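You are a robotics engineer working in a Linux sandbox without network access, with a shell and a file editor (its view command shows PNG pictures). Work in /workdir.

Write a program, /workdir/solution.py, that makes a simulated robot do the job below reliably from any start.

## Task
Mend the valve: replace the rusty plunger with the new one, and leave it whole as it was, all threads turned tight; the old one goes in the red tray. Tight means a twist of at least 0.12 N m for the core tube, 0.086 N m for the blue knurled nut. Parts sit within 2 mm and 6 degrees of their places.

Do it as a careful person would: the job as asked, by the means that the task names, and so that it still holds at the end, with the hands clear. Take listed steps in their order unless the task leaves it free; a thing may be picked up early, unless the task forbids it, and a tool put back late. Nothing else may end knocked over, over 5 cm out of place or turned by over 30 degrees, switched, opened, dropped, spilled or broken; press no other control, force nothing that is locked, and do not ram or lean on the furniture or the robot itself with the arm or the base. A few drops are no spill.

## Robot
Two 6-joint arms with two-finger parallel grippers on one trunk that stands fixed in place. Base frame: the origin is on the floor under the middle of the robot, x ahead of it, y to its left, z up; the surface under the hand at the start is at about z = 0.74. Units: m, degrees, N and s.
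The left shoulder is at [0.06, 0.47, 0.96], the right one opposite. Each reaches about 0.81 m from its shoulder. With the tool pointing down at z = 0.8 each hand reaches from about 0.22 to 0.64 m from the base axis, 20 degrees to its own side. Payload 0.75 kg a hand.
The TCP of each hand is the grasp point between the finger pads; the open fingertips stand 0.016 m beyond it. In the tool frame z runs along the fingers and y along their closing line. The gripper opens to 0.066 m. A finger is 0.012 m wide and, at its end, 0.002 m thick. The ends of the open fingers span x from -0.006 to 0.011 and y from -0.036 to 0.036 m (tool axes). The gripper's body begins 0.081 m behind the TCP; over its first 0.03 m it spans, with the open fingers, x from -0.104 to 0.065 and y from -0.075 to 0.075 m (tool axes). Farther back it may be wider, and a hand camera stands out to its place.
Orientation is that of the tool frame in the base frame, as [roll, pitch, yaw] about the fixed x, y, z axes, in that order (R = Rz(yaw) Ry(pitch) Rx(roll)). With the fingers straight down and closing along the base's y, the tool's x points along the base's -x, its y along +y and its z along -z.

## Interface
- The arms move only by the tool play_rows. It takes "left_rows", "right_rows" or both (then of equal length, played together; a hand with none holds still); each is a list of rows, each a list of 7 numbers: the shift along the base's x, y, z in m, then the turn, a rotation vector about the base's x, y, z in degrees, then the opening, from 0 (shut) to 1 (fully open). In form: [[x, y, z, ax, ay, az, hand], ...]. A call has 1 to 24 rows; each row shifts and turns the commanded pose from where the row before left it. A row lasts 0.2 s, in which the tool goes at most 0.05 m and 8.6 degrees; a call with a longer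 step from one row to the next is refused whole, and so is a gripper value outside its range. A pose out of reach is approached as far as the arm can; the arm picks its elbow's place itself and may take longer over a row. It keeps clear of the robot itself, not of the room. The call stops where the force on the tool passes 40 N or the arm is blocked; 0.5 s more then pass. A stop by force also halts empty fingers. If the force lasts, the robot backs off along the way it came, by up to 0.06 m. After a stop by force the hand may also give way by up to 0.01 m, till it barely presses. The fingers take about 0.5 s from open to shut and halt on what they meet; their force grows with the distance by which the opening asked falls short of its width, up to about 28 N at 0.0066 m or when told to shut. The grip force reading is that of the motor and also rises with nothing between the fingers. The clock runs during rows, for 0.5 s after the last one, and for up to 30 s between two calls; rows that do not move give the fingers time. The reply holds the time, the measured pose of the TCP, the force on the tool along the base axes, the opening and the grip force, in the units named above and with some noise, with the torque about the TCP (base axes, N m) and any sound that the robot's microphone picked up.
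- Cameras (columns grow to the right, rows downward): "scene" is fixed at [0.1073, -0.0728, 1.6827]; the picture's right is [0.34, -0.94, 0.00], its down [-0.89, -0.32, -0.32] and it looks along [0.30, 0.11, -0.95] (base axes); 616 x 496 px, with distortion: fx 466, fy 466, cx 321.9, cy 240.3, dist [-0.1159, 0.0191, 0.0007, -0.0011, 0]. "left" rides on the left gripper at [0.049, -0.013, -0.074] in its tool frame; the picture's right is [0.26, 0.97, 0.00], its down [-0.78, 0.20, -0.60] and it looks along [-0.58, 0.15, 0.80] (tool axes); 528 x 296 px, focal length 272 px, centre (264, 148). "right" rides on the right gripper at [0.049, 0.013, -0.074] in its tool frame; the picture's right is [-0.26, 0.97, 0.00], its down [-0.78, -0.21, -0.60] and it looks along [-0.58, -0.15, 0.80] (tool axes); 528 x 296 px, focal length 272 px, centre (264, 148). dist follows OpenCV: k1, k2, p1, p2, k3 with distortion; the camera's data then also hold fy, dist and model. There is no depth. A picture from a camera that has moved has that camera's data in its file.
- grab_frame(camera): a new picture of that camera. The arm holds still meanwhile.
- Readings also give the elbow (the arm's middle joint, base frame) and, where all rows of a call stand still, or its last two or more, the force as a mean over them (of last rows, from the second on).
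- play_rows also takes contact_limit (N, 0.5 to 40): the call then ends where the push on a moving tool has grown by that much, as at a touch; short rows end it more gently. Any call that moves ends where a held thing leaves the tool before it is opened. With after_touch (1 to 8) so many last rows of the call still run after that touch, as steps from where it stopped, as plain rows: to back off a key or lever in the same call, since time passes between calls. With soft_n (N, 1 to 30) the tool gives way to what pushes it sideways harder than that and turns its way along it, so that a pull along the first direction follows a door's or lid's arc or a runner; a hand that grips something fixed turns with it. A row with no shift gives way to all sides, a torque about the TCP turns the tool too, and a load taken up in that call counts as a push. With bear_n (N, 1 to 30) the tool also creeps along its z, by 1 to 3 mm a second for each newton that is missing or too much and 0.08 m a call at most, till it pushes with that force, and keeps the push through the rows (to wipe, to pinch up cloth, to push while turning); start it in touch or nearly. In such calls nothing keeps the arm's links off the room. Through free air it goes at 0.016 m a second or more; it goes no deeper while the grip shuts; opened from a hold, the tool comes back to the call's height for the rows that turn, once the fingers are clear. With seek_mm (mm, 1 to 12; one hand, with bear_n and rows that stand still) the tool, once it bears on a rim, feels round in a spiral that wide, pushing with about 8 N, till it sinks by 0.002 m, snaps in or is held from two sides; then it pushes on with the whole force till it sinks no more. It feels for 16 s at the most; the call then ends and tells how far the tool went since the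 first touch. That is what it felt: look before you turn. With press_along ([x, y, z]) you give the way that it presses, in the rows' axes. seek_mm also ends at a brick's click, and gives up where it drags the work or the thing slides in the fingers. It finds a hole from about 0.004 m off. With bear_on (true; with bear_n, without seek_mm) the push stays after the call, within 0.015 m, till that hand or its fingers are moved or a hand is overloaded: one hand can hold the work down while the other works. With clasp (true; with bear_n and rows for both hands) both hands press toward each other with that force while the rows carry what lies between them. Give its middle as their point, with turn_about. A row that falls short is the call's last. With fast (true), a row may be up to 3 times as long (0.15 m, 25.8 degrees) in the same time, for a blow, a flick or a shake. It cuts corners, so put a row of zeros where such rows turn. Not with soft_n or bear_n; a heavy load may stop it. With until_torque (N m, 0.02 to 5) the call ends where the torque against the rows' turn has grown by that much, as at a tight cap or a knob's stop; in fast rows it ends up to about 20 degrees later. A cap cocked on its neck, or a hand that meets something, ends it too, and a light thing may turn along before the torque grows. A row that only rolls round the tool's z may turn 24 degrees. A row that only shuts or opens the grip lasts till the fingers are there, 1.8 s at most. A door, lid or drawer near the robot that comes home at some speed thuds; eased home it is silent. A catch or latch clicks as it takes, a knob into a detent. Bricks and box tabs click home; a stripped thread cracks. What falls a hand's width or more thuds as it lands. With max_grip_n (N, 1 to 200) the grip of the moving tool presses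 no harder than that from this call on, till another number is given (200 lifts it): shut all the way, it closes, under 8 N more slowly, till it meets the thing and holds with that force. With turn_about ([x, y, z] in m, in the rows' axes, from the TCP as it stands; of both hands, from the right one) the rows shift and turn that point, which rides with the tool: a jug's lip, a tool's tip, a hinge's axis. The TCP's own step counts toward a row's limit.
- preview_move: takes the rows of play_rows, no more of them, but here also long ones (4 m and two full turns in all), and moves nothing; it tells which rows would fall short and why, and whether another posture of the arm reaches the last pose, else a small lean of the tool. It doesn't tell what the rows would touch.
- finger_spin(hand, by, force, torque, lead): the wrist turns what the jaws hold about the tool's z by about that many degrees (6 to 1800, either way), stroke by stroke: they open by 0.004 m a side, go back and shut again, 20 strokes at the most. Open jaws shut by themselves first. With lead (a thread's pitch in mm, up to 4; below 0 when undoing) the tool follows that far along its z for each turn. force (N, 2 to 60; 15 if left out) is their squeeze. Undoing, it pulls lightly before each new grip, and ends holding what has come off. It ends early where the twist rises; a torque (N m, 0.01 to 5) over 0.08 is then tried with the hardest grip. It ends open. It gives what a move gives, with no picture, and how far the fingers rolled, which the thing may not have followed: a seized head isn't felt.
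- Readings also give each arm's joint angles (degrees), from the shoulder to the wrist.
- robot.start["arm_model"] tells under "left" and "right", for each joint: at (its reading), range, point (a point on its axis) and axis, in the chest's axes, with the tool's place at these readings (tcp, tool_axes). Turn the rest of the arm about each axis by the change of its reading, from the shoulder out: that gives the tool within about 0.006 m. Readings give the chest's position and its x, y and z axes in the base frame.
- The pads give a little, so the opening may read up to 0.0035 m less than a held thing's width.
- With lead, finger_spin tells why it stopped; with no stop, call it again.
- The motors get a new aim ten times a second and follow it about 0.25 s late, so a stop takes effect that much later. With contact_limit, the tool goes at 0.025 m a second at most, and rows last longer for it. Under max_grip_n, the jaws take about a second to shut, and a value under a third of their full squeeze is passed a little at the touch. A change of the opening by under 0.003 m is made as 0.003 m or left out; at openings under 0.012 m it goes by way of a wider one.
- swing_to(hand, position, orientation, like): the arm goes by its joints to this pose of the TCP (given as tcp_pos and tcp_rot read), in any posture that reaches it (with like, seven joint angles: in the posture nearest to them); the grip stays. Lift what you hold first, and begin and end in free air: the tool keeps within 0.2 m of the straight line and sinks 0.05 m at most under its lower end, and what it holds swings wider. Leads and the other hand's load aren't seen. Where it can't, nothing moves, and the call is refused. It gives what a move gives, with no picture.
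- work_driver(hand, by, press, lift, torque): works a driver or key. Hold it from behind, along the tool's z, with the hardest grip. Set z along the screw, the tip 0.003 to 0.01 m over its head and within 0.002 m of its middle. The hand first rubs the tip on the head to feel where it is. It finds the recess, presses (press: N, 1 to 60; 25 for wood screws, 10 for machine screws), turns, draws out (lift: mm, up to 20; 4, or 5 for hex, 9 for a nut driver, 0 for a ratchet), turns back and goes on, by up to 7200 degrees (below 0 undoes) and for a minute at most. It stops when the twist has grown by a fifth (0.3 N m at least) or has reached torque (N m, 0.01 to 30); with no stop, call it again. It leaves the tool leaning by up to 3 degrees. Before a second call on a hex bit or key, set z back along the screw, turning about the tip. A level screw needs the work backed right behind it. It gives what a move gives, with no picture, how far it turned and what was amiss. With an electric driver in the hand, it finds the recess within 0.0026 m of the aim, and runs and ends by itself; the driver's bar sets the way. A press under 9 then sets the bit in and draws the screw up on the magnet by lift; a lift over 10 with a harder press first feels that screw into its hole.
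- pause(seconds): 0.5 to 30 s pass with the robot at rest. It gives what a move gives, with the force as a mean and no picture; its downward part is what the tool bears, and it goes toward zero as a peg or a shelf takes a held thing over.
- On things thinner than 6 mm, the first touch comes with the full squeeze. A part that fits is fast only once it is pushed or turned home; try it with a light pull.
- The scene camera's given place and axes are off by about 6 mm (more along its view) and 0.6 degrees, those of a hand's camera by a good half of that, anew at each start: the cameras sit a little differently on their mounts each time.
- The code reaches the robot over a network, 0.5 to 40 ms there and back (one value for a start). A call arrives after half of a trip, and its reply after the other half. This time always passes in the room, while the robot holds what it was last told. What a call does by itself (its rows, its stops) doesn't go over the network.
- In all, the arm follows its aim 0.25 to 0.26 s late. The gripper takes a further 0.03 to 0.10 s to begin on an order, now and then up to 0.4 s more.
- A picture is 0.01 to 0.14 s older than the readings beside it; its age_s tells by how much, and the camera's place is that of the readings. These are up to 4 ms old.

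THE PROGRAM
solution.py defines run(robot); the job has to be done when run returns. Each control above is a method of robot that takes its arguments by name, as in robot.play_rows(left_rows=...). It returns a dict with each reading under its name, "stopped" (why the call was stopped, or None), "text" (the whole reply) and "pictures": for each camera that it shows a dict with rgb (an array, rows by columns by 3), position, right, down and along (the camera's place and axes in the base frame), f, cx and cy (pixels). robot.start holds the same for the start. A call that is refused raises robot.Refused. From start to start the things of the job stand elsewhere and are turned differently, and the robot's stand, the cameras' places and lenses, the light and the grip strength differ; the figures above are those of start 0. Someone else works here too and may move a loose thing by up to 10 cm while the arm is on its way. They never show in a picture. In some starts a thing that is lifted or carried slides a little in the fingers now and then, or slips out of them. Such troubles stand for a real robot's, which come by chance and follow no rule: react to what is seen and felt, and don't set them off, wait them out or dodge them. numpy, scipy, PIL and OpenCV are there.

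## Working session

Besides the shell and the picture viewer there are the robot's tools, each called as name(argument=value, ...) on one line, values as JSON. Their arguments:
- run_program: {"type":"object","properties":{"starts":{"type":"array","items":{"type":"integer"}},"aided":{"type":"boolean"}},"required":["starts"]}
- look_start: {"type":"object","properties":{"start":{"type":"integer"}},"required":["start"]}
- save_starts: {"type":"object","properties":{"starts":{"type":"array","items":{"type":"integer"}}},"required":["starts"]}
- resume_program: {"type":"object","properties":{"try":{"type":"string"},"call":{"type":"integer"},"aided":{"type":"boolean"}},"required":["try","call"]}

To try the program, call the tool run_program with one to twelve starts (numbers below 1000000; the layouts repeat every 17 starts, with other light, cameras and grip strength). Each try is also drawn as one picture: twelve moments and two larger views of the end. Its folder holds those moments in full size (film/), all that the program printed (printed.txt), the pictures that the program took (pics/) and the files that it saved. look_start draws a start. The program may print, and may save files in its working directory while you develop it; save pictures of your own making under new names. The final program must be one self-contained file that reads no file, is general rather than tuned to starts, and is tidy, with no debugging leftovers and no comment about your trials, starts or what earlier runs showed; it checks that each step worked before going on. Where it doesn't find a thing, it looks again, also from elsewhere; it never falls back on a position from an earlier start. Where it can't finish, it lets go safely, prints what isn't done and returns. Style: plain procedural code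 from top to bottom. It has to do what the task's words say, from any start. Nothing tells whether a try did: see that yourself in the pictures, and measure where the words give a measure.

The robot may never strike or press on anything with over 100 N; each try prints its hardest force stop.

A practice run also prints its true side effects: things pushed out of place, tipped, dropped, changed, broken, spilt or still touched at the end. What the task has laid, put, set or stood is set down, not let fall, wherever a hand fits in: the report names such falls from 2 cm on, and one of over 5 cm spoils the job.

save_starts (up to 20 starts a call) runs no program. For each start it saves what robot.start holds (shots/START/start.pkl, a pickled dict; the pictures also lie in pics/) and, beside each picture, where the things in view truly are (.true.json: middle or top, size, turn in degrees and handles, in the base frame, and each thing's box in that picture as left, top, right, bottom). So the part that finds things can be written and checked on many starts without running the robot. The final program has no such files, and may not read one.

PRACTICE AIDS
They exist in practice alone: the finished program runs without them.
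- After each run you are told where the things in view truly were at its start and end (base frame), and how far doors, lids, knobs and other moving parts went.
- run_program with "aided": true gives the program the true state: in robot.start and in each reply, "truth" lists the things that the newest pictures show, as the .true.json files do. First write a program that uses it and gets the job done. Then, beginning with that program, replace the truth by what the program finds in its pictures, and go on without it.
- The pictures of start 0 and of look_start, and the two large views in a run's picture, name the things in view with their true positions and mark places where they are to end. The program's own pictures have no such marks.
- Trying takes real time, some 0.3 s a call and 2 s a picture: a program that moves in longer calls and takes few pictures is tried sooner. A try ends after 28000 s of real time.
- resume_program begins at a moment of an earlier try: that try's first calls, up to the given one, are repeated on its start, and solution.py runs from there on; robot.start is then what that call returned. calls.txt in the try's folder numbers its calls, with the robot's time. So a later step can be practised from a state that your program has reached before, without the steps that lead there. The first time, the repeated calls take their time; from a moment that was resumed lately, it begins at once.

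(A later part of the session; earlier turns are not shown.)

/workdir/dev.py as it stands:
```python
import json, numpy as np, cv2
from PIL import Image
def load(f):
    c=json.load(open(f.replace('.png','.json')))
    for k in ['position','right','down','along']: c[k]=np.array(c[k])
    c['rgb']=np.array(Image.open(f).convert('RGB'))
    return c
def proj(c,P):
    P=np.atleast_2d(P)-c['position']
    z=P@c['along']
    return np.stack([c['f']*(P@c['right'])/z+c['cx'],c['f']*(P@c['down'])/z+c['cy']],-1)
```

View /workdir/v/a.png

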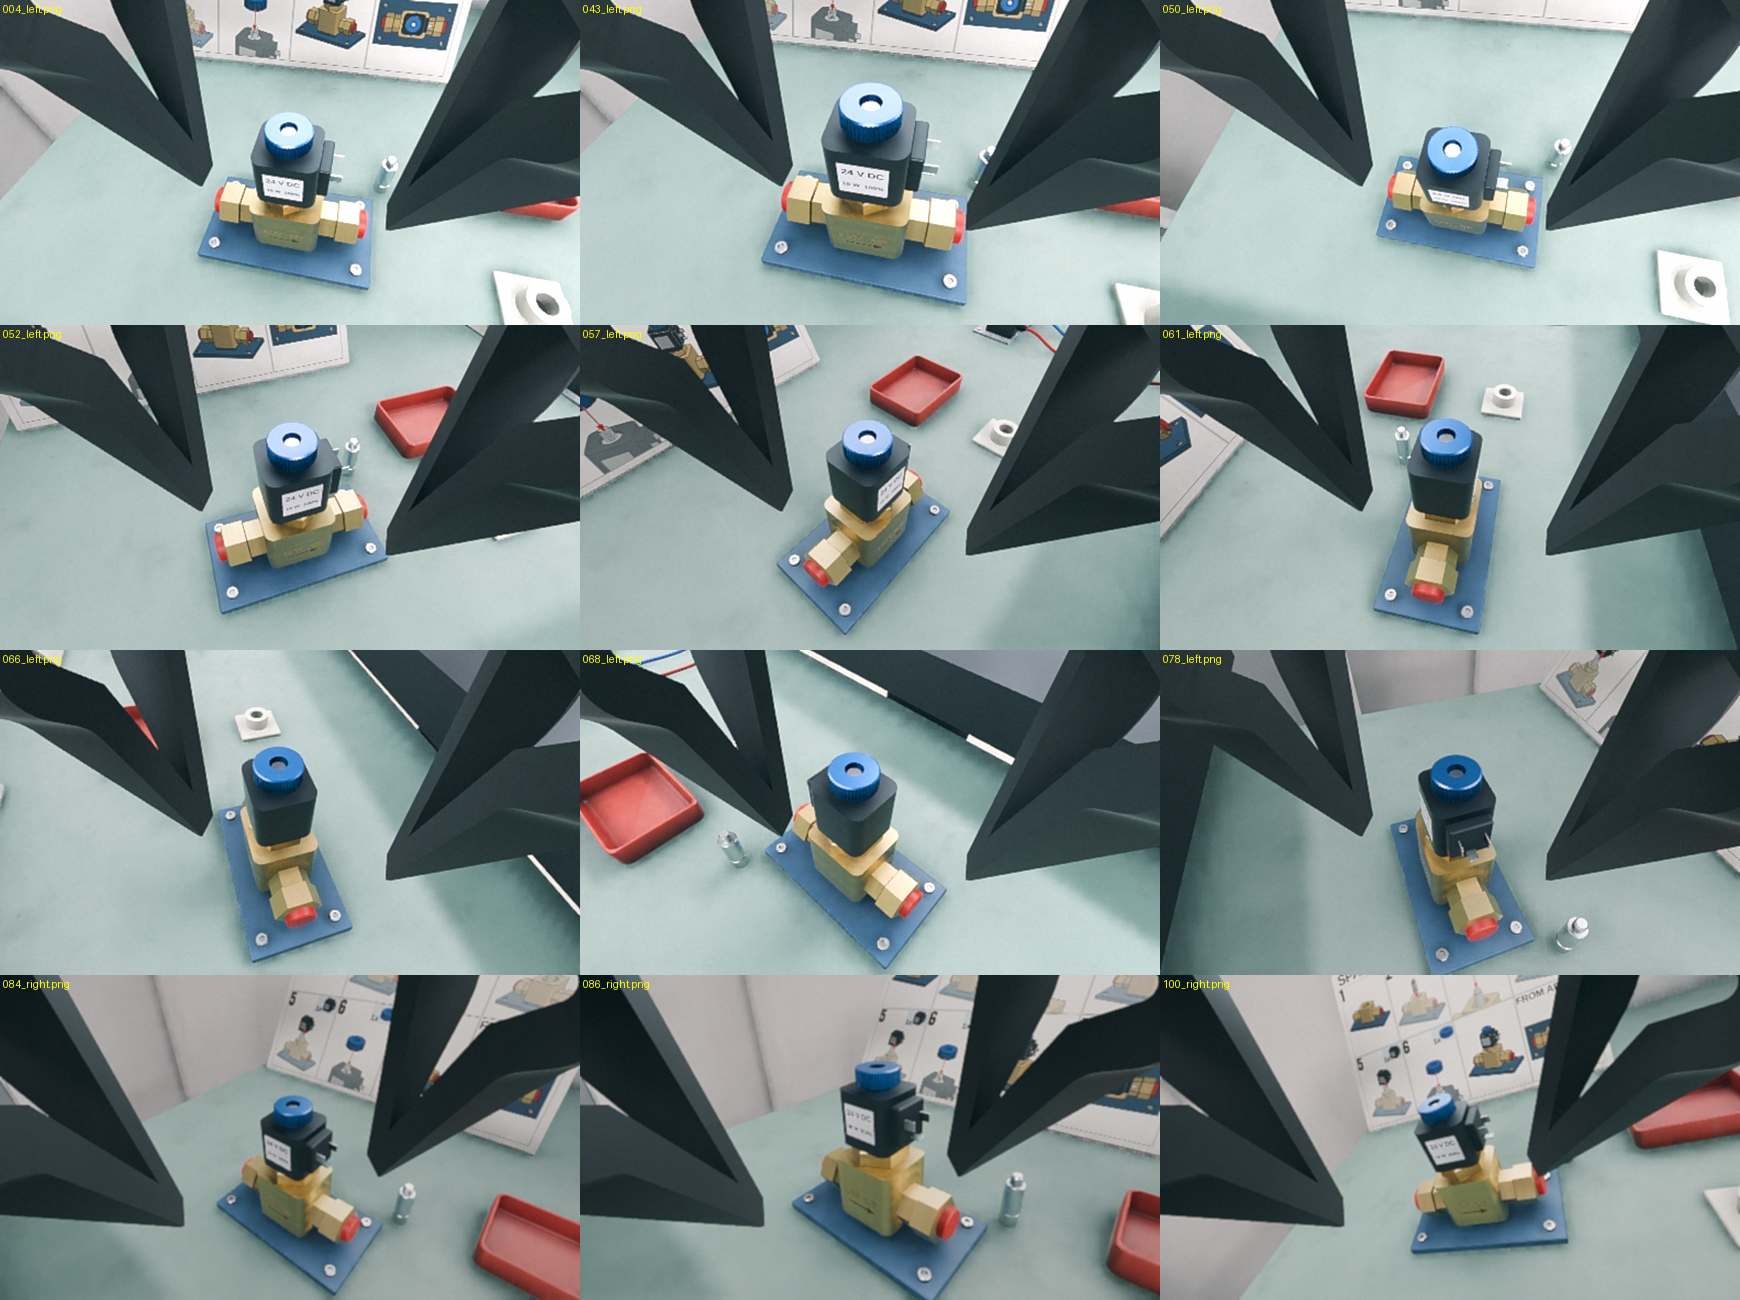

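```bash
cd /workdir; cat >> dev.py <<'E'
from scipy.spatial.transform import Rotation as Ro
from scipy.ndimage import map_coordinates
def camRt(c):
    R=np.stack([c['right'],c['down'],c['along']],1); u,s,v=np.linalg.svd(R); return u@v, np.array(c['position'],float)
def pj(R,t,P,f=271.7,cx=263.5,cy=147.5):
    Q=(np.atleast_2d(P)-t)@R
    return np.stack([f*Q[:,0]/Q[:,2]+cx,f*Q[:,1]/Q[:,2]+cy],-1)
def samp(im,uv):
    return cv2.remap(im,uv[...,0].astype(np.float32),uv[...,1].astype(np.float32),cv2.INTER_LINEAR,borderMode=cv2.BORDER_REPLICATE)
E
cat > ba0.py <<'E'
from dev import *
import pickle,sys
from scipy.optimize import least_squares
def model(s,cam_t,V):
    a,b,zn,rn=s[:4]
    P=[];T=[];K=[]
    C=np.array([[-1,-1],[1,-1],[1,1],[-1,1]])*[b,a]
    for i in range(4):
        p,q=C[i],C[(i+1)%4]; d=(q-p)/np.linalg.norm(q-p); n=np.array([d[1],-d[0]])
        front=(cam_t[:2]-V[:2]-p)@n>0
        for w in np.linspace(0.06,0.94,24):
            P.append([*(p+(q-p)*w),0.0 if front else s[4]]);T.append([*d,0]);K.append(0)
    for w in np.linspace(0,2*np.pi,36,endpoint=False):
        n=np.array([np.cos(w),np.sin(w)])
        P.append([*(rn*n),zn]);T.append([-n[1],n[0],0]);K.append(1)
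    return np.array(P)+V,np.array(T),np.array(K)
def blue(rgb):
    f=rgb.astype(np.float32)+12
    return np.log(f[...,2]/f[...,0])*0.5+np.log(f[...,2]/f[...,1])*0.5
out={}
for run in ['003_start0','003_start1','003_start8']:
    L=pickle.load(open(f'runs/{run}/log.pkl','rb'))
    V=np.array(L['V']['centre']);V[2]=0.74
    tiles=[]
    for k,e in enumerate(L['log']):
        R,t=camRt(e['pic']); rgb=e['pic']['rgb']
        B=blue(rgb); B-=np.median(B[(rgb.mean(2)>90)]); M=np.clip((B-0.1)/0.15,0,1).astype(np.float32)
        s=[0.07,0.042,0.126,0.014,0.008]
        P,T,K=model(s,t,V)
        # coarse: shift search
        uv=pj(R,t,P); tt=pj(R,t,P+T*1e-4)-uv; tt/=np.linalg.norm(tt,axis=1,keepdims=True); nn=np.stack([-tt[:,1],tt[:,0]],1)
        best=max(((np.sum(samp(M,(uv+[dx,dy]-3*nn)[None])-samp(M,(uv+[dx,dy]+3*nn)[None])),dx,dy) for dx in range(-40,41,2) for dy in range(-40,41,2)))
        R=R@Ro.from_rotvec([best[2]/272,-best[1]/272,0]).as_matrix()
        im=rgb.astype(np.float32)
        for rng in [8,6,4,3,2]:
            P,T,K=model(s,t,V)
            uv=pj(R,t,P); tt=pj(R,t,P+T*1e-4)-uv; tt/=np.linalg.norm(tt,axis=1,keepdims=True); nn=np.stack([-tt[:,1],tt[:,0]],1)
            o=np.arange(-rng-2,rng+2.1,0.25)
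            pr=samp(M,uv[:,None]+nn[:,None]*o[None,:,None])
            g=pr[:,:-16]-pr[:,16:]; j=g.argmax(1); ok=g.max(1)>0.6
            d=np.array([ (o[8:-8]*(np.clip(g[i]-0.5*g[i].max(),0,None))).sum()/max(1e-6,np.clip(g[i]-0.5*g[i].max(),0,None).sum()) for i in range(len(g))])
            q=uv+nn*d[:,None]
            def res(x): return np.r_[((pj(R@Ro.from_rotvec(x[:3]).as_matrix(),t+x[3:],P)-q)*nn).sum(1)[ok],x[3:]*50]
            x=least_squares(res,np.zeros(6),loss='cauchy',f_scale=1).x
            R=R@Ro.from_rotvec(x[:3]).as_matrix();t=t+x[3:]
        out[run,k]=(R,t)
        if k in(0,12,20,30):
            v=cv2.resize(rgb,None,fx=3,fy=3,interpolation=cv2.INTER_CUBIC)
            for p in pj(R,t,P): cv2.circle(v,(int(p[0]*3+1),int(p[1]*3+1)),1,(255,255,0),-1)
            tiles.append(v[40:740,450:1100])
    Image.fromarray(np.hstack(tiles[:3])).save(f'v/{run}.png')
pickle.dump(out,open('ba0.pkl','wb'))
E
python3 ba0.py
```

```text
(no output)
```

View /workdir/v/003_start8.png

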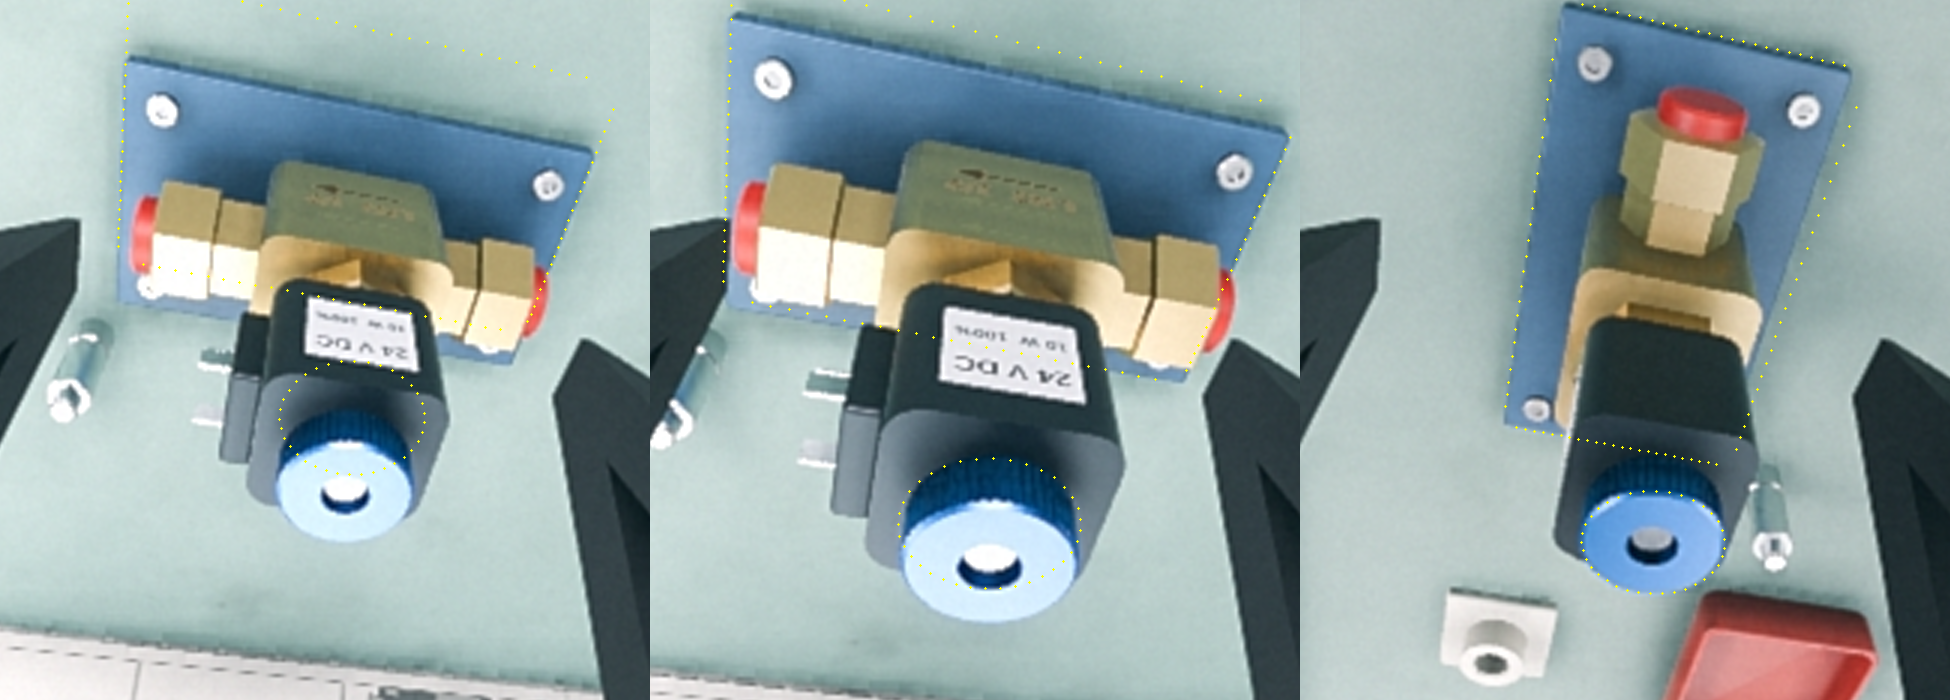

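```bash
cd /workdir; python3 - <<'E'
from dev import *
import pickle
from scipy.optimize import least_squares
L=pickle.load(open('runs/003_start8/log.pkl','rb'))['log']
V=np.array([0.375,0.155,0.74])
def px(x,y,tile): return ((x-650*tile+450-1)/3,(y+40-1)/3)
# names: s=screw, c=corner top; signs (x,y)
obs={0:[('s',-1,-1,px(162,110,0)),('s',-1,1,px(548,184,0)),('c',1,-1,px(119,301,0)),('c',1,1,px(515,365,0)),('c',-1,-1,px(126,66,0)),('c',-1,1,px(595,156,0)),('n',0,0,px(344,491,0))],
12:[('s',-1,-1,px(772,78,1)),('s',-1,1,px(1234,171,1)),('c',1,-1,px(728,307,1)),('c',1,1,px(1186,381,1)),('c',-1,-1,px(732,23,1)),('c',-1,1,px(1290,139,1)),('n',0,0,px(990,564,1))],
20:[('s',-1,1,px(1594,63,2)),('s',1,1,px(1803,110,2)),('s',-1,-1,px(1536,409,2)),('c',-1,-1,px(1504,424,2)),('c',-1,1,px(1563,12,2)),('c',1,1,px(1852,77,2)),('n',0,0,px(1653,541,2))]}
def res(x):
    r=[]
    for i,(k,o) in enumerate(obs.items()):
        R,t=camRt(L[k]['pic']); y=x[4+6*i:10+6*i]; R=Ro.from_rotvec(y[:3]).as_matrix()@R; t=t+y[3:]
        for n,a,b,uv in o:
            P={'s':[a*x[0],b*x[1],0.011],'c':[a*x[2],b*x[3],0.008],'n':[0,0,0.126]}[n]
            r+=list(pj(R,t,V+P)[0]-uv)
    return r
s=least_squares(res,np.r_[0.03,0.058,0.04,0.068,np.zeros(18)])
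print(s.x[:4],np.round(s.fun,1)); y=s.x[4:].reshape(3,6); print(np.degrees(y[:,:3]).round(2),(y[:,3:]*1000).round(1))
for s in range(17):
    d=pickle.load(open(f'shots/{s}/start.pkl','rb'))
    o=[]
    for h in ['scene','left','right']:
        f=d['pictures'][h]['rgb'].reshape(-1,3).astype(float); m=(f[:,1]>f[:,0]*1.08)&(f[:,1]>70)&(f[:,1]>f[:,2]*0.95)
        t=np.median(f[m],0); o.append(f'{t.astype(int)} {np.log(t[0]/t[1]):.2f} {np.log(t[2]/t[1]):.2f} {m.mean():.2f}')
    print(s,' | '.join(o))
E
```

```text
[0.02940637 0.05860629 0.03932598 0.0696599 ] [-0.   0.3  0.8 -0.1  0.3  0.4 -0.8 -0.   0.1 -0.3 -0.2 -0.2 -0.1 -0.
  0.5  0.4  0.8  0.2  0.4 -0.1 -0.7  0.2 -0.8 -0.2 -0.2 -0.3 -0.  -0.1
 -0.   0.4  0.1  0.5 -0.1  0.2  0.4  0.   0.6 -0.8 -0.8 -0.4 -0.   0.2]
[[ 0.57 -0.83 -3.93]
 [ 0.84 -1.05 -3.72]
 [ 0.84 -0.64 -3.29]] [[ -9.7   4.6   4.4]
 [-11.    2.6   3.7]
 [  1.9   9.6   6.7]]
0 [149 175 175] -0.16 0.00 0.26 | [172 190 185] -0.10 -0.03 0.31 | [144 161 155] -0.11 -0.04 0.36
1 [146 168 167] -0.14 -0.01 0.35 | [166 181 176] -0.09 -0.03 0.20 | [156 173 175] -0.10 0.01 0.38
2 [102 123 124] -0.19 0.01 0.25 | [154 171 165] -0.10 -0.04 0.24 | [155 171 166] -0.10 -0.03 0.41
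3 [127 150 147] -0.17 -0.02 0.26 | [158 174 168] -0.10 -0.04 0.19 | [130 145 140] -0.11 -0.04 0.19
4 [137 162 160] -0.17 -0.01 0.38 | [155 176 172] -0.13 -0.02 0.24 | [154 175 174] -0.13 -0.01 0.40
5 [124 149 141] -0.18 -0.06 0.23 | [128 152 150] -0.17 -0.01 0.19 | [179 199 200] -0.11 0.01 0.34
6 [128 145 141] -0.12 -0.03 0.30 | [114 131 125] -0.14 -0.05 0.08 | [143 164 158] -0.14 -0.04 0.25
7 [125 150 145] -0.18 -0.03 0.27 | [157 177 175] -0.12 -0.01 0.29 | [178 199 194] -0.11 -0.03 0.42
8 [145 164 160] -0.12 -0.02 0.33 | [176 195 192] -0.10 -0.02 0.27 | [156 173 169] -0.10 -0.02 0.35
9 [130 156 156] -0.18 0.00 0.35 | [166 182 180] -0.09 -0.01 0.21 | [115 137 131] -0.18 -0.04 0.13
10 [122 147 144] -0.19 -0.02 0.34 | [165 182 174] -0.10 -0.04 0.25 | [161 178 172] -0.10 -0.03 0.41
11 [109 129 124] -0.17 -0.04 0.33 | [74 82 80] -0.10 -0.02 0.08 | [165 191 181] -0.15 -0.05 0.37
12 [124 147 142] -0.17 -0.03 0.30 | [145 164 161] -0.12 -0.02 0.24 | [176 194 190] -0.10 -0.02 0.39
13 [128 146 143] -0.13 -0.02 0.29 | [126 145 138] -0.14 -0.05 0.17 | [ 98 116 104] -0.17 -0.11 0.06
14 [104 130 127] -0.22 -0.02 0.19 | [124 137 130] -0.10 -0.05 0.03 | [176 198 192] -0.12 -0.03 0.39
15 [ 92 112 111] -0.20 -0.01 0.27 | [108 127 118] -0.16 -0.07 0.13 | [170 196 198] -0.14 0.01 0.47
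16 [101 126 122] -0.22 -0.03 0.16 | [144 167 169] -0.15 0.01 0.26 | [140 154 155] -0.10 0.01 0.37
```

```bash
cd /workdir; cat > ba0.py <<'E'
from dev import *
import pickle,sys
from scipy.optimize import least_squares
def model(s,cam_t,V):
    a,b,zn,rn=s[:4]
    P=[];T=[];K=[]
    C=np.array([[-1,-1],[1,-1],[1,1],[-1,1]])*[b,a]
    for i in range(4):
        p,q=C[i],C[(i+1)%4]; d=(q-p)/np.linalg.norm(q-p); n=np.array([d[1],-d[0]])
        front=(cam_t[:2]-V[:2]-p)@n>0
        for w in np.linspace(0.06,0.94,24):
            P.append([*(p+(q-p)*w),0.0 if front else s[4]]);T.append([*d,0]);K.append(i)
    v=cam_t[:2]-V[:2]; a0=np.arctan2(-v[1],-v[0])
    for w in a0+np.linspace(-1.5,1.5,24):
        n=np.array([np.cos(w),np.sin(w)])
        P.append([*(rn*n),zn]);T.append([-n[1],n[0],0]);K.append(4)
    return np.array(P)+V,np.array(T),np.array(K)
def screws(s,V): return np.array([[a*s[5],b*s[6],s[7]] for a in(-1,1) for b in(-1,1)])+V
def blue(rgb):
    f=rgb.astype(np.float32)+12
    return np.log(f[...,2]/f[...,0])*0.5+np.log(f[...,2]/f[...,1])*0.5
def normals(R,t,P,T):
    uv=pj(R,t,P); tt=pj(R,t,P+T*1e-4)-uv; tt/=np.linalg.norm(tt,axis=1,keepdims=True); return uv,np.stack([tt[:,1],-tt[:,0]],1)*-1
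out={}
s=[0.07,0.040,0.126,0.014,0.008,0.030,0.060,0.011]
for run in ['003_start0','003_start1','003_start8']:
    L=pickle.load(open(f'runs/{run}/log.pkl','rb'))
    V=np.array(L['V']['centre']);V[2]=0.74
    tiles=[]
    for k,e in enumerate(L['log']):
        R,t=camRt(e['pic']); rgb=e['pic']['rgb']
        B=blue(rgb); B-=np.median(B[(rgb.mean(2)>90)]); M=np.clip((B-0.08)/0.12,0,1).astype(np.float32)*(rgb[...,2]>70)
        M=M.astype(np.float32)
        P,T,K=model(s,t,V)
        best=(-1e9,)
        Mb=cv2.GaussianBlur(M,(0,0),2)
        for rz in range(-6,7,2):
            R2=Ro.from_rotvec([0,0,rz],degrees=True).as_matrix(); Rr=R2@R; tr=V+R2@(t-V)
            uv,nn=normals(Rr,tr,P,T)
            sh=np.array([[dx,dy] for dx in range(-40,41,2) for dy in range(-40,41,2)],float)
            sc=(samp(Mb,sh[:,None]+(uv-4*nn)[None])-1.5*samp(Mb,sh[:,None]+(uv+4*nn)[None])).sum(1); j=sc.argmax()
            if sc[j]>best[0]: best=(sc[j],sh[j],Rr,tr)
        R=best[2]@Ro.from_rotvec([best[1][1]/272,-best[1][0]/272,0]).as_matrix(); t=best[3]
        im=rgb.astype(np.float32)
        for rng in [8,6,4,3,2,2]:
            P,T,K=model(s,t,V)
            uv,nn=normals(R,t,P,T)
            o=np.arange(-rng-3,rng+3.1,0.25); pts=uv[:,None]+nn[:,None]*o[None,:,None]
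            pr=samp(M,pts); pc=samp(im,pts)
            gate=np.clip(pr[:,:-24]-pr[:,24:],0,1)
            g=np.linalg.norm(pc[:,9:-15]-pc[:,15:-9],axis=2)*(gate>0.6); j=g.argmax(1); ok=g.max(1)>15
            oo=o[12:-12]
            w=np.clip(g-0.5*g.max(1,keepdims=True),0,None)*(abs(oo[None]-oo[j][:,None])<2)
            d=(w*oo).sum(1)/np.maximum(w.sum(1),1e-6)
            q=uv+nn*d[:,None]
            # screws
            S=screws(s,V); su=pj(R,t,S); sq=su.copy(); sok=np.zeros(4,bool)
            if rng<=3:
              for i in range(4):
                rad=272*0.0042/((S[i]-t)@R[:,2]); n=int(rad+5); c=np.round(su[i]).astype(int)
                if not(n<=c[0]<528-n and n<=c[1]<296-n): continue
                yy,xx=np.mgrid[c[1]-n:c[1]+n+1,c[0]-n:c[0]+n+1]; rr=np.hypot(xx-su[i,0],yy-su[i,1])
                ring=(rr>rad+1.5)&(rr<rad+3)
                if M[yy,xx][ring].mean()<0.85: continue
                red=im[yy,xx,0]; lo=np.median(red[ring]); hi=np.percentile(red[rr<rad],60)
                w=np.clip((red-lo)/(hi-lo)*2-0.5,0,1)*(rr<rad+2)
                w=np.maximum(w,rr<rad*0.6)
                sq[i]=(w*xx).sum()/w.sum(),(w*yy).sum()/w.sum(); sok[i]=True
            def res(x):
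                R2=R@Ro.from_rotvec(x[:3]).as_matrix()
                return np.r_[((pj(R2,t+x[3:],P)-q)*nn).sum(1)[ok],2*(pj(R2,t+x[3:],S)-sq)[sok].ravel(),x[3:]*50]
            x=least_squares(res,np.zeros(6),loss='cauchy',f_scale=0.7).x
            R=R@Ro.from_rotvec(x[:3]).as_matrix();t=t+x[3:]
        out[run,k]=dict(R=R,t=t,q=q,nn=nn,ok=ok,sq=sq,sok=sok,V=V,e=e,rms=np.median(abs(res(x*0))))
        if k in(0,12,31):
            v=cv2.resize(rgb,None,fx=3,fy=3,interpolation=cv2.INTER_CUBIC)
            for p in np.r_[pj(R,t,P)[ok],pj(R,t,S)[sok]]: cv2.circle(v,(int(p[0]*3+1),int(p[1]*3+1)),1,(255,255,0),-1)
            tiles.append(v[0:660,450:1100])
    Image.fromarray(np.hstack(tiles[:3])).save(f'v/{run}.png')
    print([ (int(o['ok'].sum()),int(o['sok'].sum()),round(o['rms'],2)) for kk,o in out.items() if kk[0]==run and kk[1]%3==0])
# shape BA per run
from scipy.sparse import lil_matrix
for run in ['003_start0','003_start1','003_start8']:
    O=[o for kk,o in out.items() if kk[0]==run and kk[1]>=11 and o['rms']<0.5]
    def res(x):
        sh=np.array(s); sh[[0,1,3,5,6,7]]=x[:6]; r=[]
        for i,o in enumerate(O):
            y=x[7+6*i:13+6*i]; R=o['R']@Ro.from_rotvec(y[:3]).as_matrix(); t=o['t']+y[3:]
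            P,T,K=model(sh,o['t'],o['V'])
            r+=[(((pj(R,t,P)-o['q'])*o['nn']).sum(1)+x[6]*(K<4))[o['ok']],2*(pj(R,t,screws(sh,o['V']))-o['sq'])[o['sok']].ravel()]
        return np.concatenate(r)
    x=least_squares(res,np.r_[np.array(s)[[0,1,3,5,6,7]],0,np.zeros(6*len(O))],loss='cauchy',f_scale=0.5,x_scale='jac',max_nfev=8)
    print(run,len(O),(x.x[:6]*1000).round(2),x.x[6],np.median(abs(x.fun)))
pickle.dump(out,open('ba0.pkl','wb'))
E
time python3 ba0.py
```

```text
[(67, 0, np.float64(0.36)), (81, 0, np.float64(0.28)), (71, 0, np.float64(0.27)), (61, 0, np.float64(0.29)), (74, 0, np.float64(0.31)), (95, 1, np.float64(0.31)), (81, 0, np.float64(0.35)), (66, 0, np.float64(0.13)), (64, 0, np.float64(0.25)), (90, 1, np.float64(0.15)), (53, 0, np.float64(0.31)), (92, 2, np.float64(0.18)), (72, 1, np.float64(0.31))]
[(81, 1, np.float64(0.34)), (80, 1, np.float64(0.23)), (80, 1, np.float64(0.29)), (82, 1, np.float64(0.33)), (65, 1, np.float64(0.25)), (94, 1, np.float64(0.27)), (88, 1, np.float64(0.3)), (80, 2, np.float64(0.13)), (66, 0, np.float64(0.21)), (90, 2, np.float64(0.22)), (85, 1, np.float64(0.22)), (91, 2, np.float64(0.17)), (72, 2, np.float64(0.17))]
[(73, 1, np.float64(0.36)), (88, 1, np.float64(0.23)), (69, 1, np.float64(0.26)), (87, 2, np.float64(0.26)), (63, 0, np.float64(0.2)), (94, 1, np.float64(0.2)), (89, 3, np.float64(0.31)), (89, 2, np.float64(0.18)), (71, 1, np.float64(0.11)), (88, 2, np.float64(0.16)), (83, 1, np.float64(0.2)), (90, 2, np.float64(0.22)), (79, 2, np.float64(0.16))]
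003_start0 25 [70.01 39.88 13.89 29.13 58.92 10.64] -0.09454875271451642 0.19471843528478988
003_start1 26 [70.45 40.45 13.73 29.3  59.25 10.37] -0.5590074170796766 0.18677379704398084
003_start8 26 [70.09 39.97 13.85 29.4  58.93 10.71] -0.06169616811260567 0.19445168263144053
real	0m41.798s
user	0m43.797s
sys	0m0.400s
```

View /workdir/v/003_start1.png

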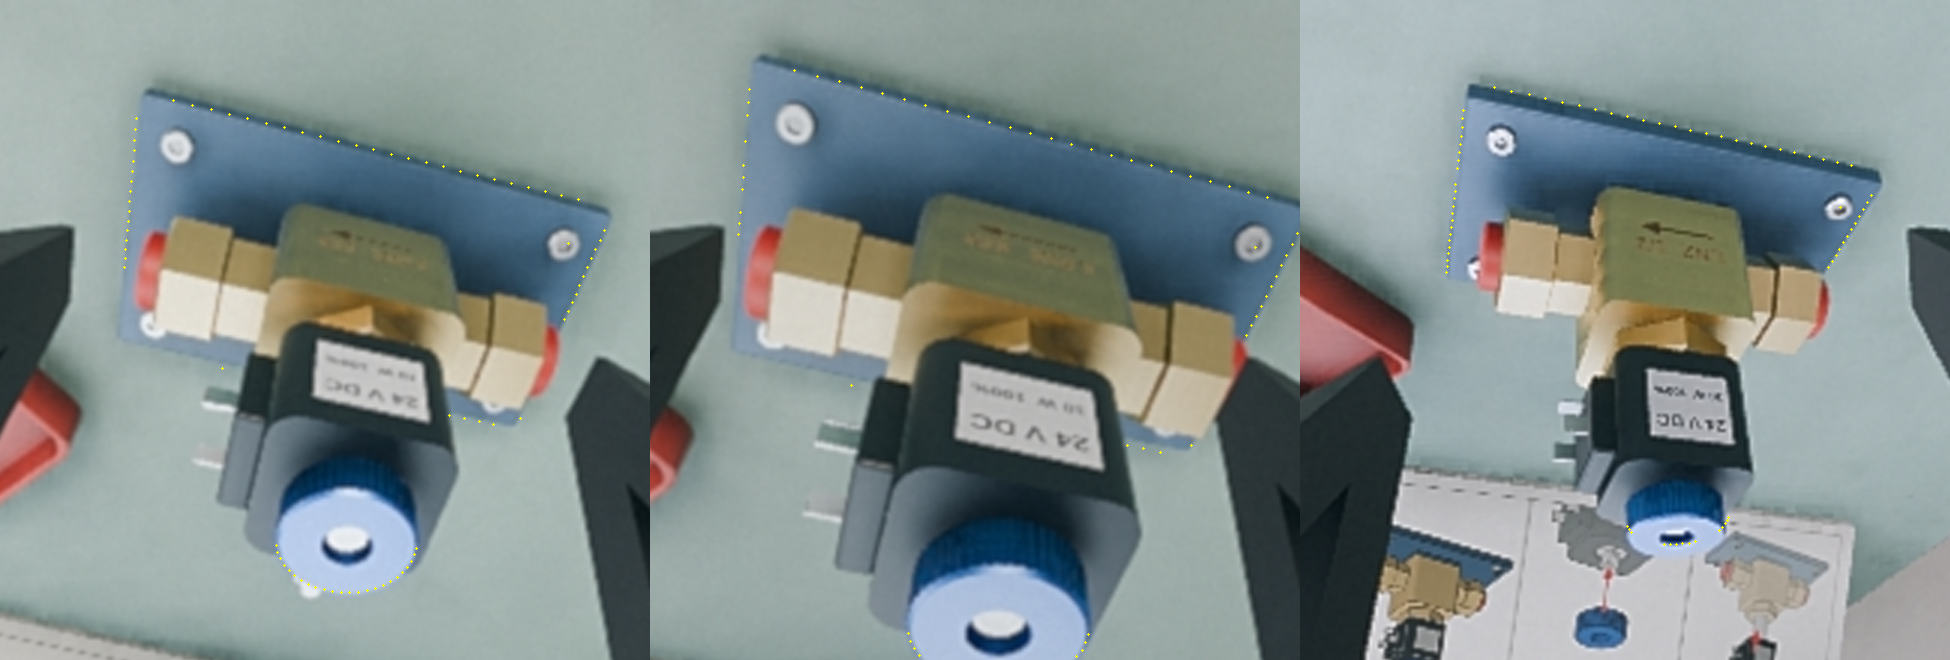

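```bash
cd /workdir; sed -i 's/^s=\[0.07,0.040,0.126,0.014,0.008,0.030,0.060,0.011\]/s=[0.07,0.040,0.126,0.0139,0.008,0.029,0.059,0.0105]/; s/for rng in \[8,6,4,3,2,2\]/for rng in [10,8,6,5,3,3,2,2]/' ba0.py; sed -i 's/^for run in \[.003_start0.,.003_start1.,.003_start8.\]:\n    O/XX/' ba0.py; python3 ba0.py | tail -3
cat > an1.py <<'E'
from dev import *
import pickle
out=pickle.load(open('ba0.pkl','rb'))
np.set_printoptions(suppress=True,precision=1,linewidth=200)
for (run,k),o in out.items():
    if run!='003_start8' : continue
    e=o['e'];h=e['h'];R0,t0=camRt(e['pic'])
    dR=o['R']@R0.T; tcp=np.array(e['r'][h+'_tcp_pos'])
    d=o['t']+dR@(tcp-t0)-tcp
    print(k,h[0],Ro.from_matrix(dR).as_rotvec(degrees=True),d*1000,np.array(e['r'][h+'_joint angles'])[[0,1,3,4,5,6]],int(o['ok'].sum()),int(o['sok'].sum()),round(o['rms'],2))
E
python3 an1.py
```

```text
003_start0 26 [70.6  40.52 13.9  29.17 58.46 10.83] -0.7914672415562659 0.20207469194096694
003_start1 26 [71.08 41.03 13.76 29.21 58.67 10.66] -1.187557668439018 0.18574662777490725
003_start8 26 [70.52 40.52 13.59 29.25 58.55 10.69] -0.7370060593983742 0.17260459992013577
0 l [ 1.7 -1.7 -3.8] [-11.2  -1.3   3.2] [52.1 16.5 97.2 -0.3 65.9 52.1] 74 1 0.35
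1 l [ 0.8 -1.  -4.1] [-9.4  1.2  4.6] [52.1 17.6 98.7 -0.4 65.1 52.2] 81 2 0.29
2 l [ 0.9 -0.9 -3.6] [-8.1  0.8  4.3] [52.1 17.4 97.7 -0.4 65.5 51.9] 93 2 0.21
3 l [ 0.9 -0.8 -3.6] [-8.1  0.7  4.8] [52.1 15.9 99.1 -0.4 65.2 52.5] 88 2 0.24
4 l [ 0.5 -1.1 -4.3] [-9.2  3.1  4.4] [52.  15.9 99.  -0.4 65.3 51.9] 73 2 0.4
5 l [ 0.9 -0.9 -3.5] [-8.1  0.5  4.6] [52.2 17.9 97.  -0.4 65.7 52.6] 89 2 0.25
6 l [ 1.6 -1.  -3.4] [-8.5 -1.4  3.8] [52.2 17.7 97.5 -0.4 65.4 52.5] 69 2 0.2
7 l [ 0.9 -1.5 -3.4] [-9.7  1.3  3.6] [52.2 17.6 97.5 -0.5 65.5 51.4] 73 2 0.18
8 l [ 0.9 -0.8 -3.5] [-8.5  0.3  4.9] [51.7 17.9 97.2  0.1 65.7 51.5] 92 2 0.24
9 l [ 0.9 -0.9 -3.7] [-8.3  1.1  4.5] [52.2 16.2 98.7 -0.8 65.1 52.6] 88 2 0.24
10 l [ 1.  -0.9 -3.8] [-8.3  1.1  4.7] [52.3 18.  97.1 -0.7 65.9 52.6] 87 2 0.27
11 l [ 0.8 -0.7 -4.1] [-8.4  1.4  4.6] [51.6 16.5 98.2 -0.1 65.5 51.6] 87 2 0.26
12 l [ 1.8 -2.1 -3.2] [-12.3  -1.9   3.6] [49.7 20.7 98.2 -0.4 60.6 50.1] 62 2 0.24
13 l [ 0.8 -0.7 -3.5] [-7.4  0.8  4.4] [55.2 13.  96.8 -0.4 71.7 55.2] 89 2 0.18
14 l [ 1.4 -0.8 -3.5] [-8.5 -0.8  3.5] [ 62.2  11.5 110.2 -17.1  52.7  71.6] 65 2 0.11
15 l [ 1.6 -1.2 -3.1] [-7.6 -2.8  4.7] [44.6 25.3 81.8 10.  83.8 43.1] 94 2 0.2
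16 l [ 0.3 -1.  -3.8] [-7.6  6.7  4.2] [ 48.9  13.8 103.    0.5  63.9  19.4] 76 2 0.18
17 l [ 2.4  2.3 -3.1] [-1.7  0.9 10.8] [ 57.   -1.7 128.8 -14.8  36.1  37.4] 72 1 0.18
18 l [ 0.5 -1.1 -3.2] [-5.7 10.   5.6] [ 44.6  11.4 105.8   1.1  63.3 -15.6] 89 3 0.3
19 l [ 0.7 -0.1 -3.4] [-3.2  7.1  7. ] [ 53.1  18.7  95.3 -10.4  75.3  -4.5] 91 2 0.22
20 l [ 0.8 -0.6 -3. ] [-0.1 11.   5.7] [ 40.5  14.5 102.2   0.9  64.8 -49.5] 92 2 0.24
21 l [ 3.6 -0.8 -3.4] [-0.7  7.7  5.6] [ 29.    6.4 115.7  17.5  53.4 -71. ] 86 0 0.16
22 l [ 0.6 -0.1 -3.4] [5.4 9.4 4.6] [ 37.5  17.8  96.4   1.3  67.7 -82.5] 89 3 0.26
23 l [ 0.8 -0.3 -3.4] [8.3 5.8 4.6] [  37.6   23.2   88.1    0.7   71.1 -112.5] 89 2 0.3
24 l [ 0.7 -0.6 -3.7] [-6.3  6.2  5.1] [ 58.2  15.2 103.6 -15.3  65.6  19.5] 71 2 0.1
25 l [-0.  -1.5 -3.1] [-7.7 11.1  4.4] [ 35.7  13.2 105.   16.7  65.7 -16.5] 88 3 0.26
26 l [ 1.1 -0.9 -4.1] [-8.  -3.6  4.6] [52.8 22.  90.  -0.7 68.4 82.7] 89 1 0.25
27 l [ 1.4 -1.3 -3.6] [-5.5 -9.3  5.4] [ 52.1  27.5  81.   -1.1  72.5 111.7] 88 3 0.16
28 l [ 0.9 -0.8 -3.8] [-8.1  1.2  4.6] [52.  18.  97.  -0.3 65.7 52.7] 91 1 0.29
29 r [ 0.  -4.9  4.3] [-4.   1.6  5. ] [68.6 42.8 53.2 -3.7 70.4 19.6] 84 2 0.16
30 r [ 0.  -4.9  5.3] [-6.   3.7  4.2] [69.  40.8 68.5 -9.1 49.1 23.2] 82 1 0.17
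31 r [ 0.1 -4.4  4.6] [-5.6  4.   6. ] [ 76.3  45.   49.6 -14.4  72.   48.6] 79 2 0.12
32 r [-0.1 -4.9  4.5] [-2.7  2.1  2.4] [62.5 36.4 69.3  4.6 56.3 -9.1] 89 2 0.17
33 r [-0.4 -5.   4.5] [-0.4  1.  -1.2] [ 53.7  35.   73.7  19.3  54.4 -45.2] 90 2 0.22
34 r [ 0.5 -4.2  2.3] [-1.6  3.6  7. ] [ 67.5  57.7  14.    0.1 102.8  14.4] 89 2 0.14
35 r [-0.2 -5.2  4.1] [-2.6 -0.1 -0.5] [58.7 38.5 65.5 16.2 60.2 -2. ] 89 3 0.14
36 r [ 0.2 -4.2  5.3] [-8.1  3.4  5.3] [ 73.1  34.7  74.5 -11.2  43.3  62.7] 77 2 0.19
```

```bash
cd /workdir; cat >> dev.py <<'E'
def rot(v): return Ro.from_rotvec(v).as_matrix()
JJ=[0,1,3,4,5,6]
def fk(am,q,chest=(0,0,0.96)):
    R=np.eye(3);t=np.zeros(3);ax=[];pt=[]
    for i,j in enumerate(JJ):
        a=np.array(am['axis'][j]);a=a/np.linalg.norm(a);p=np.array(am['point'][j])
        ax.append(R@a);pt.append(R@p+t+chest)
        Q=rot(a*(q[i]-np.radians(am['at'][j])))
        t=R@(p-Q@p)+t;R=R@Q
    return R@np.array(am['tool_axes']).T,R@am['tcp']+t+chest,np.array(ax),np.array(pt)
def tool(r,h): return Ro.from_euler('xyz',r[h+'_tcp_rot'],degrees=True).as_matrix(),np.array(r[h+'_tcp_pos'])
E
cat > an2.py <<'E'
from dev import *
import pickle
from scipy.optimize import least_squares
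out=pickle.load(open('ba0.pkl','rb'))
np.set_printoptions(suppress=True,precision=1,linewidth=200)
for run in ['003_start0','003_start1','003_start8']:
    L=pickle.load(open(f'runs/{run}/log.pkl','rb')); h='left'
    am=L['start']['arm_model'][h]
    O=[o for kk,o in out.items() if kk[0]==run and o['e']['h']==h and o['ok'].sum()>=78 and o['sok'].sum()>=1]
    D=[]
    for o in O:
        e=o['e'];q=np.radians(e['r'][h+'_joint angles'])[JJ]
        Rf,tf,ax,pt=fk(am,q); Rt,tt=tool(e['r'],h); R0,t0=camRt(e['pic'])
        D.append((q,Rf,tf,Rt,tt,R0,t0,ax,pt))
    print('fk vs read',np.array([d[2]-d[4] for d in D]).std(0)*1000,np.array([d[2]-d[4] for d in D]).mean(0)*1000)
    print('cam in tool',np.array([d[3].T@(d[6]-d[4]) for d in D]).mean(0)*1000,np.array([d[3].T@(d[6]-d[4]) for d in D]).std(0)*1000, Ro.from_matrix([d[3].T@d[5] for d in D]).mean().as_matrix().T.round(4).tolist())
    def res(x,show=False):
        r=[]
        for o,(q,Rf,tf,Rt,tt,R0,t0,ax,pt) in zip(O,D):
            R2,t2,_,_=fk(am,q+x[:6]); dR=R2@Rf.T
            Rc=dR@R0@rot(x[6:9]); tc=t2+dR@(t0+Rt@x[9:12]-tf)+x[12:15]
            E=o['R']@Rc.T; V=o['V']+[0,0,0.06]
            r.append(np.r_[Ro.from_matrix(E).as_rotvec(degrees=True)/0.2,(o['t']+E@(V-tc)-V)*1000/0.4])
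        r=np.array(r)
        if show: return r*[0.2,.2,.2,.4,.4,.4]
        return np.r_[r.ravel(),x[:6]/0.04,x[6:9]/0.006,x[9:12]/0.005,x[12:15]/0.003]
    x=least_squares(res,np.zeros(15),loss='soft_l1').x
    print(run,len(O),'dq',np.degrees(x[:6]).round(2).tolist(),'camrot',np.degrees(x[6:9]),'camt',x[9:12]*1000,'base',x[12:]*1000)
    r=res(x,1); print('mad',np.median(abs(r),0).round(2).tolist())
    if run=='003_start8': print(r)
E
python3 an2.py
```

```text
fk vs read [0.2 0.3 0.3] [0.1 0.2 0.1]
cam in tool [ 48.3 -12.7 -73.4] [0.3 0.3 0.2] [[0.2559, 0.9667, -0.0003], [-0.776, 0.2052, -0.5965], [-0.5765, 0.1529, 0.8026]]
003_start0 8 dq [-1.41, 0.28, -0.36, 4.75, -1.07, 1.5] camrot [-0.   0.1  0. ] camt [ 2.5 -1.3 -1.1] base [-5.   5.5  1.4]
mad [0.05, 0.34, 0.61, 0.3, 0.3, 0.34]
fk vs read [0.2 0.2 0.2] [-0.1  0.  -0.1]
cam in tool [ 48.4 -13.1 -73.2] [0.3 0.3 0.2] [[0.2551, 0.9669, -0.0002], [-0.7758, 0.2046, -0.5969], [-0.5771, 0.1525, 0.8023]]
003_start1 20 dq [-0.01, 0.33, 0.48, 0.77, -1.74, -1.38] camrot [0.1 0.1 0.1] camt [ 4.4 -0.4 -5.7] base [-1.8  2.1  1.8]
mad [0.1, 0.31, 0.44, 0.35, 0.28, 0.57]
fk vs read [0.2 0.2 0.3] [ 0.  -0.1  0.1]
cam in tool [ 48.4 -12.9 -73.5] [0.2 0.2 0.2] [[0.256, 0.9667, 0.0016], [-0.7757, 0.2064, -0.5963], [-0.5768, 0.1514, 0.8027]]
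003_start8 19 dq [0.26, -0.03, 1.0, -1.19, -0.74, -2.75] camrot [-0.3 -0.   0. ] camt [10.1 -0.9 -6.2] base [ 1.6 -2.4  2.7]
mad [0.05, 0.14, 0.15, 0.42, 0.23, 0.24]
[[-0.1 -0.1 -0.5 -0.4 -0.3 -0.1]
 [ 0.   0.  -0.   0.6 -0.1 -0.4]
 [ 0.   0.2  0.   0.2 -0.  -0. ]
 [ 0.   0.1  0.1  0.5 -0.2 -0.1]
 [-0.   0.1  0.1 -0.  -0.4  0.1]
 [-0.   0.  -0.2  0.4  0.1 -0.1]
 [ 0.1 -0.  -0.2  0.4  0.2  0.1]
 [-0.1  0.3 -0.5 -0.2 -0.2 -0.4]
 [-0.   0.3  0.  -0.   0.3 -0.6]
 [ 1.2 -0.3  0.1 -0.1 -0.5 -0.9]
 [-0.2 -0.3  0.4 -0.2  0.4  1.2]
 [-0.1  0.1  0.3  0.4 -0.2 -0. ]
 [ 0.2 -0.1  0.6  0.6  0.6  0.6]
 [-0.   0.2  0.1 -0.1 -0.2 -0. ]
 [ 0.1 -0.1  0.1 -0.5  0.1 -0. ]
 [-0.4 -0.3  0.2 -0.6  0.9  1.3]
 [ 0.1  0.  -0.6 -0.5  0.3  0.2]
 [ 0.3 -0.6 -0.1 -0.9 -0.8  1.8]
 [-0.   0.2 -0.3  0.4  0.2 -0.2]]
```

```bash
cd /workdir; cat >> dev.py <<'E'
def ik(am,R,t,q):
    q=np.array(q,float)
    for _ in range(30):
        Rf,tf,ax,pt=fk(am,q)
        J=np.r_[np.cross(ax,tf-pt).T,ax.T*0.2]; e=np.r_[t-tf,Ro.from_matrix(R@Rf.T).as_rotvec()*0.2]
        q+=np.linalg.solve(J.T@J+1e-6*np.eye(6),J.T@e)
        if abs(e).max()<1e-6: break
    return q
E
cat > an3.py <<'E'
from dev import *
import pickle
import matplotlib; matplotlib.use('Agg'); import matplotlib.pyplot as plt
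fig,ax=plt.subplots(3,6,figsize=(19,8))
for i,run in enumerate(['003_start0','003_start1','003_start8']):
    L=pickle.load(open(f'runs/{run}/log.pkl','rb'))
    for h in ['left','right']:
        am=L['start']['arm_model'][h]; qp=np.radians(L['start'][h+'_joint angles'])[JJ]; X=[];Y=[]
        for m in L['mv']:
            if m['h']!=h: continue
            q=np.radians(m['r'][h+'_joint angles'])[JJ]; qc=ik(am,m['cmd'][1],m['cmd'][0],q)
            X.append(q-qp);Y.append(qc-q);qp=q
        X=np.degrees(X);Y=np.degrees(Y)
        for j in range(6): ax[i,j].plot(np.arcsinh(X[:,j]*2),Y[:,j],'.'); ax[i,j].grid(True)
plt.tight_layout();plt.savefig('v/a.png',dpi=80)
E
python3 an3.py
```

```text
Traceback (most recent call last):
  File "/workdir/an3.py", line 3, in <module>
    import matplotlib; matplotlib.use('Agg'); import matplotlib.pyplot as plt
    ^^^^^^^^^^^^^^^^^
ModuleNotFoundError: No module named 'matplotlib'
```

```bash
cd /workdir; cat > an3.py <<'E'
from dev import *
import pickle
np.set_printoptions(suppress=True,precision=2,linewidth=200)
for i,run in enumerate(['003_start0','003_start1','003_start8']):
    L=pickle.load(open(f'runs/{run}/log.pkl','rb'))
    for h in ['left','right']:
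        am=L['start']['arm_model'][h]; qp=np.radians(L['start'][h+'_joint angles'])[JJ]; X=[];Y=[]
        for m in L['mv']:
            if m['h']!=h: continue
            q=np.radians(m['r'][h+'_joint angles'])[JJ]; qc=ik(am,m['cmd'][1],m['cmd'][0],q)
            X.append(q-qp);Y.append(qc-q);qp=q
        X=np.degrees(X);Y=np.degrees(Y)
        if h=='right' and i: continue
        print(run,h,' | '.join(f"+{np.median(Y[X[:,j]>.5,j]):.2f}({Y[X[:,j]>.5,j].std():.2f}) {np.median(Y[X[:,j]<-.5,j]):.2f}({Y[X[:,j]<-.5,j].std():.2f})" for j in range(6)))
        if i==2:
            for x,y in list(zip(X,Y))[:14]: print(x,y)
E
python3 an3.py
```

```text
003_start0 left +0.01(0.29) -0.38(0.25) | +0.59(0.47) -0.80(0.42) | +-0.26(0.38) -1.22(0.73) | +0.53(0.70) -0.12(0.76) | +0.42(0.88) 0.20(0.43) | +-0.01(0.40) -0.65(0.46)
003_start0 right +0.41(0.11) 0.33(0.23) | +1.00(0.11) -1.04(0.41) | +0.20(0.67) -1.76(0.34) | +-1.02(0.29) -1.00(0.40) | +0.83(1.09) -0.67(0.71) | +0.83(0.38) 0.31(0.34)
003_start1 left +0.14(0.22) -0.29(0.28) | +0.42(0.29) -0.87(0.37) | +-0.00(0.45) -1.26(0.41) | +0.54(0.64) -0.12(0.54) | +0.42(0.57) -0.10(0.34) | +0.05(0.35) -0.55(0.48)
003_start8 left +-0.04(0.26) -0.39(0.35) | +0.71(0.52) -0.40(0.39) | +-0.09(0.46) -1.23(0.78) | +0.43(0.78) -0.28(0.61) | +0.38(0.85) -0.02(0.45) | +-0.07(0.42) -0.76(0.55)
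[ 17.   12.5   4.6  -0.3 -17.9  17.2] [-0.29  0.71 -1.07  0.34 -0.11 -0.15]
[ 0.   2.1  2.   0.  -5.   0.2] [-0.29  0.7  -0.05  0.34 -0.22 -0.36]
[ 0.   1.6  1.8 -0.1 -3.4  0.1] [-0.29  0.75 -0.16  0.44 -0.16 -0.46]
[ 0.  -0.5 -0.3  0.   2.6  0. ] [-0.29 -0.4  -1.55  0.44  0.58 -0.46]
[-3.   1.7 -4.8  0.   1.9 -2.7] [-0.38  1.22 -1.93  0.44  0.53 -0.84]
[ 3.  -1.9  3.8  0.  -1.5  2.4] [-0.29 -0.2  -0.55  0.44  0.18 -0.16]
[ 3.2 -3.1  4.4  0.  -1.4  3.3] [-0.12 -0.13 -0.38  0.44  0.03 -0.09]
[-3.2  1.6 -3.   0.   1.1 -2.7] [-0.29  1.3  -1.95  0.44  0.48 -0.76]
[-2.6 -2.6  4.4  0.  -1.6 -2.6] [-0.38 -0.02 -0.46  0.44  0.11 -0.84]
[ 2.5  2.6 -4.5  0.   1.7  2. ] [-0.19  1.3  -1.85  0.44  0.38 -0.16]
[ 2.3  4.  -6.1  0.   2.1  2.2] [-0.09  1.46 -2.26  0.44  0.62  0.05]
[-2.1 -2.   4.1  0.  -1.7 -1.5] [-0.39 -0.7   0.15  0.44 -0.02 -0.86]
[ 0.  -0.1  0.1 -0.3  0.1  9.3] [-0.39 -0.6   0.05  0.75 -0.13 -0.16]
[ 0.  -0.1  0.4  0.3 -0.4 -9.4] [-0.39 -0.5  -0.35  0.44  0.28 -0.76]
```

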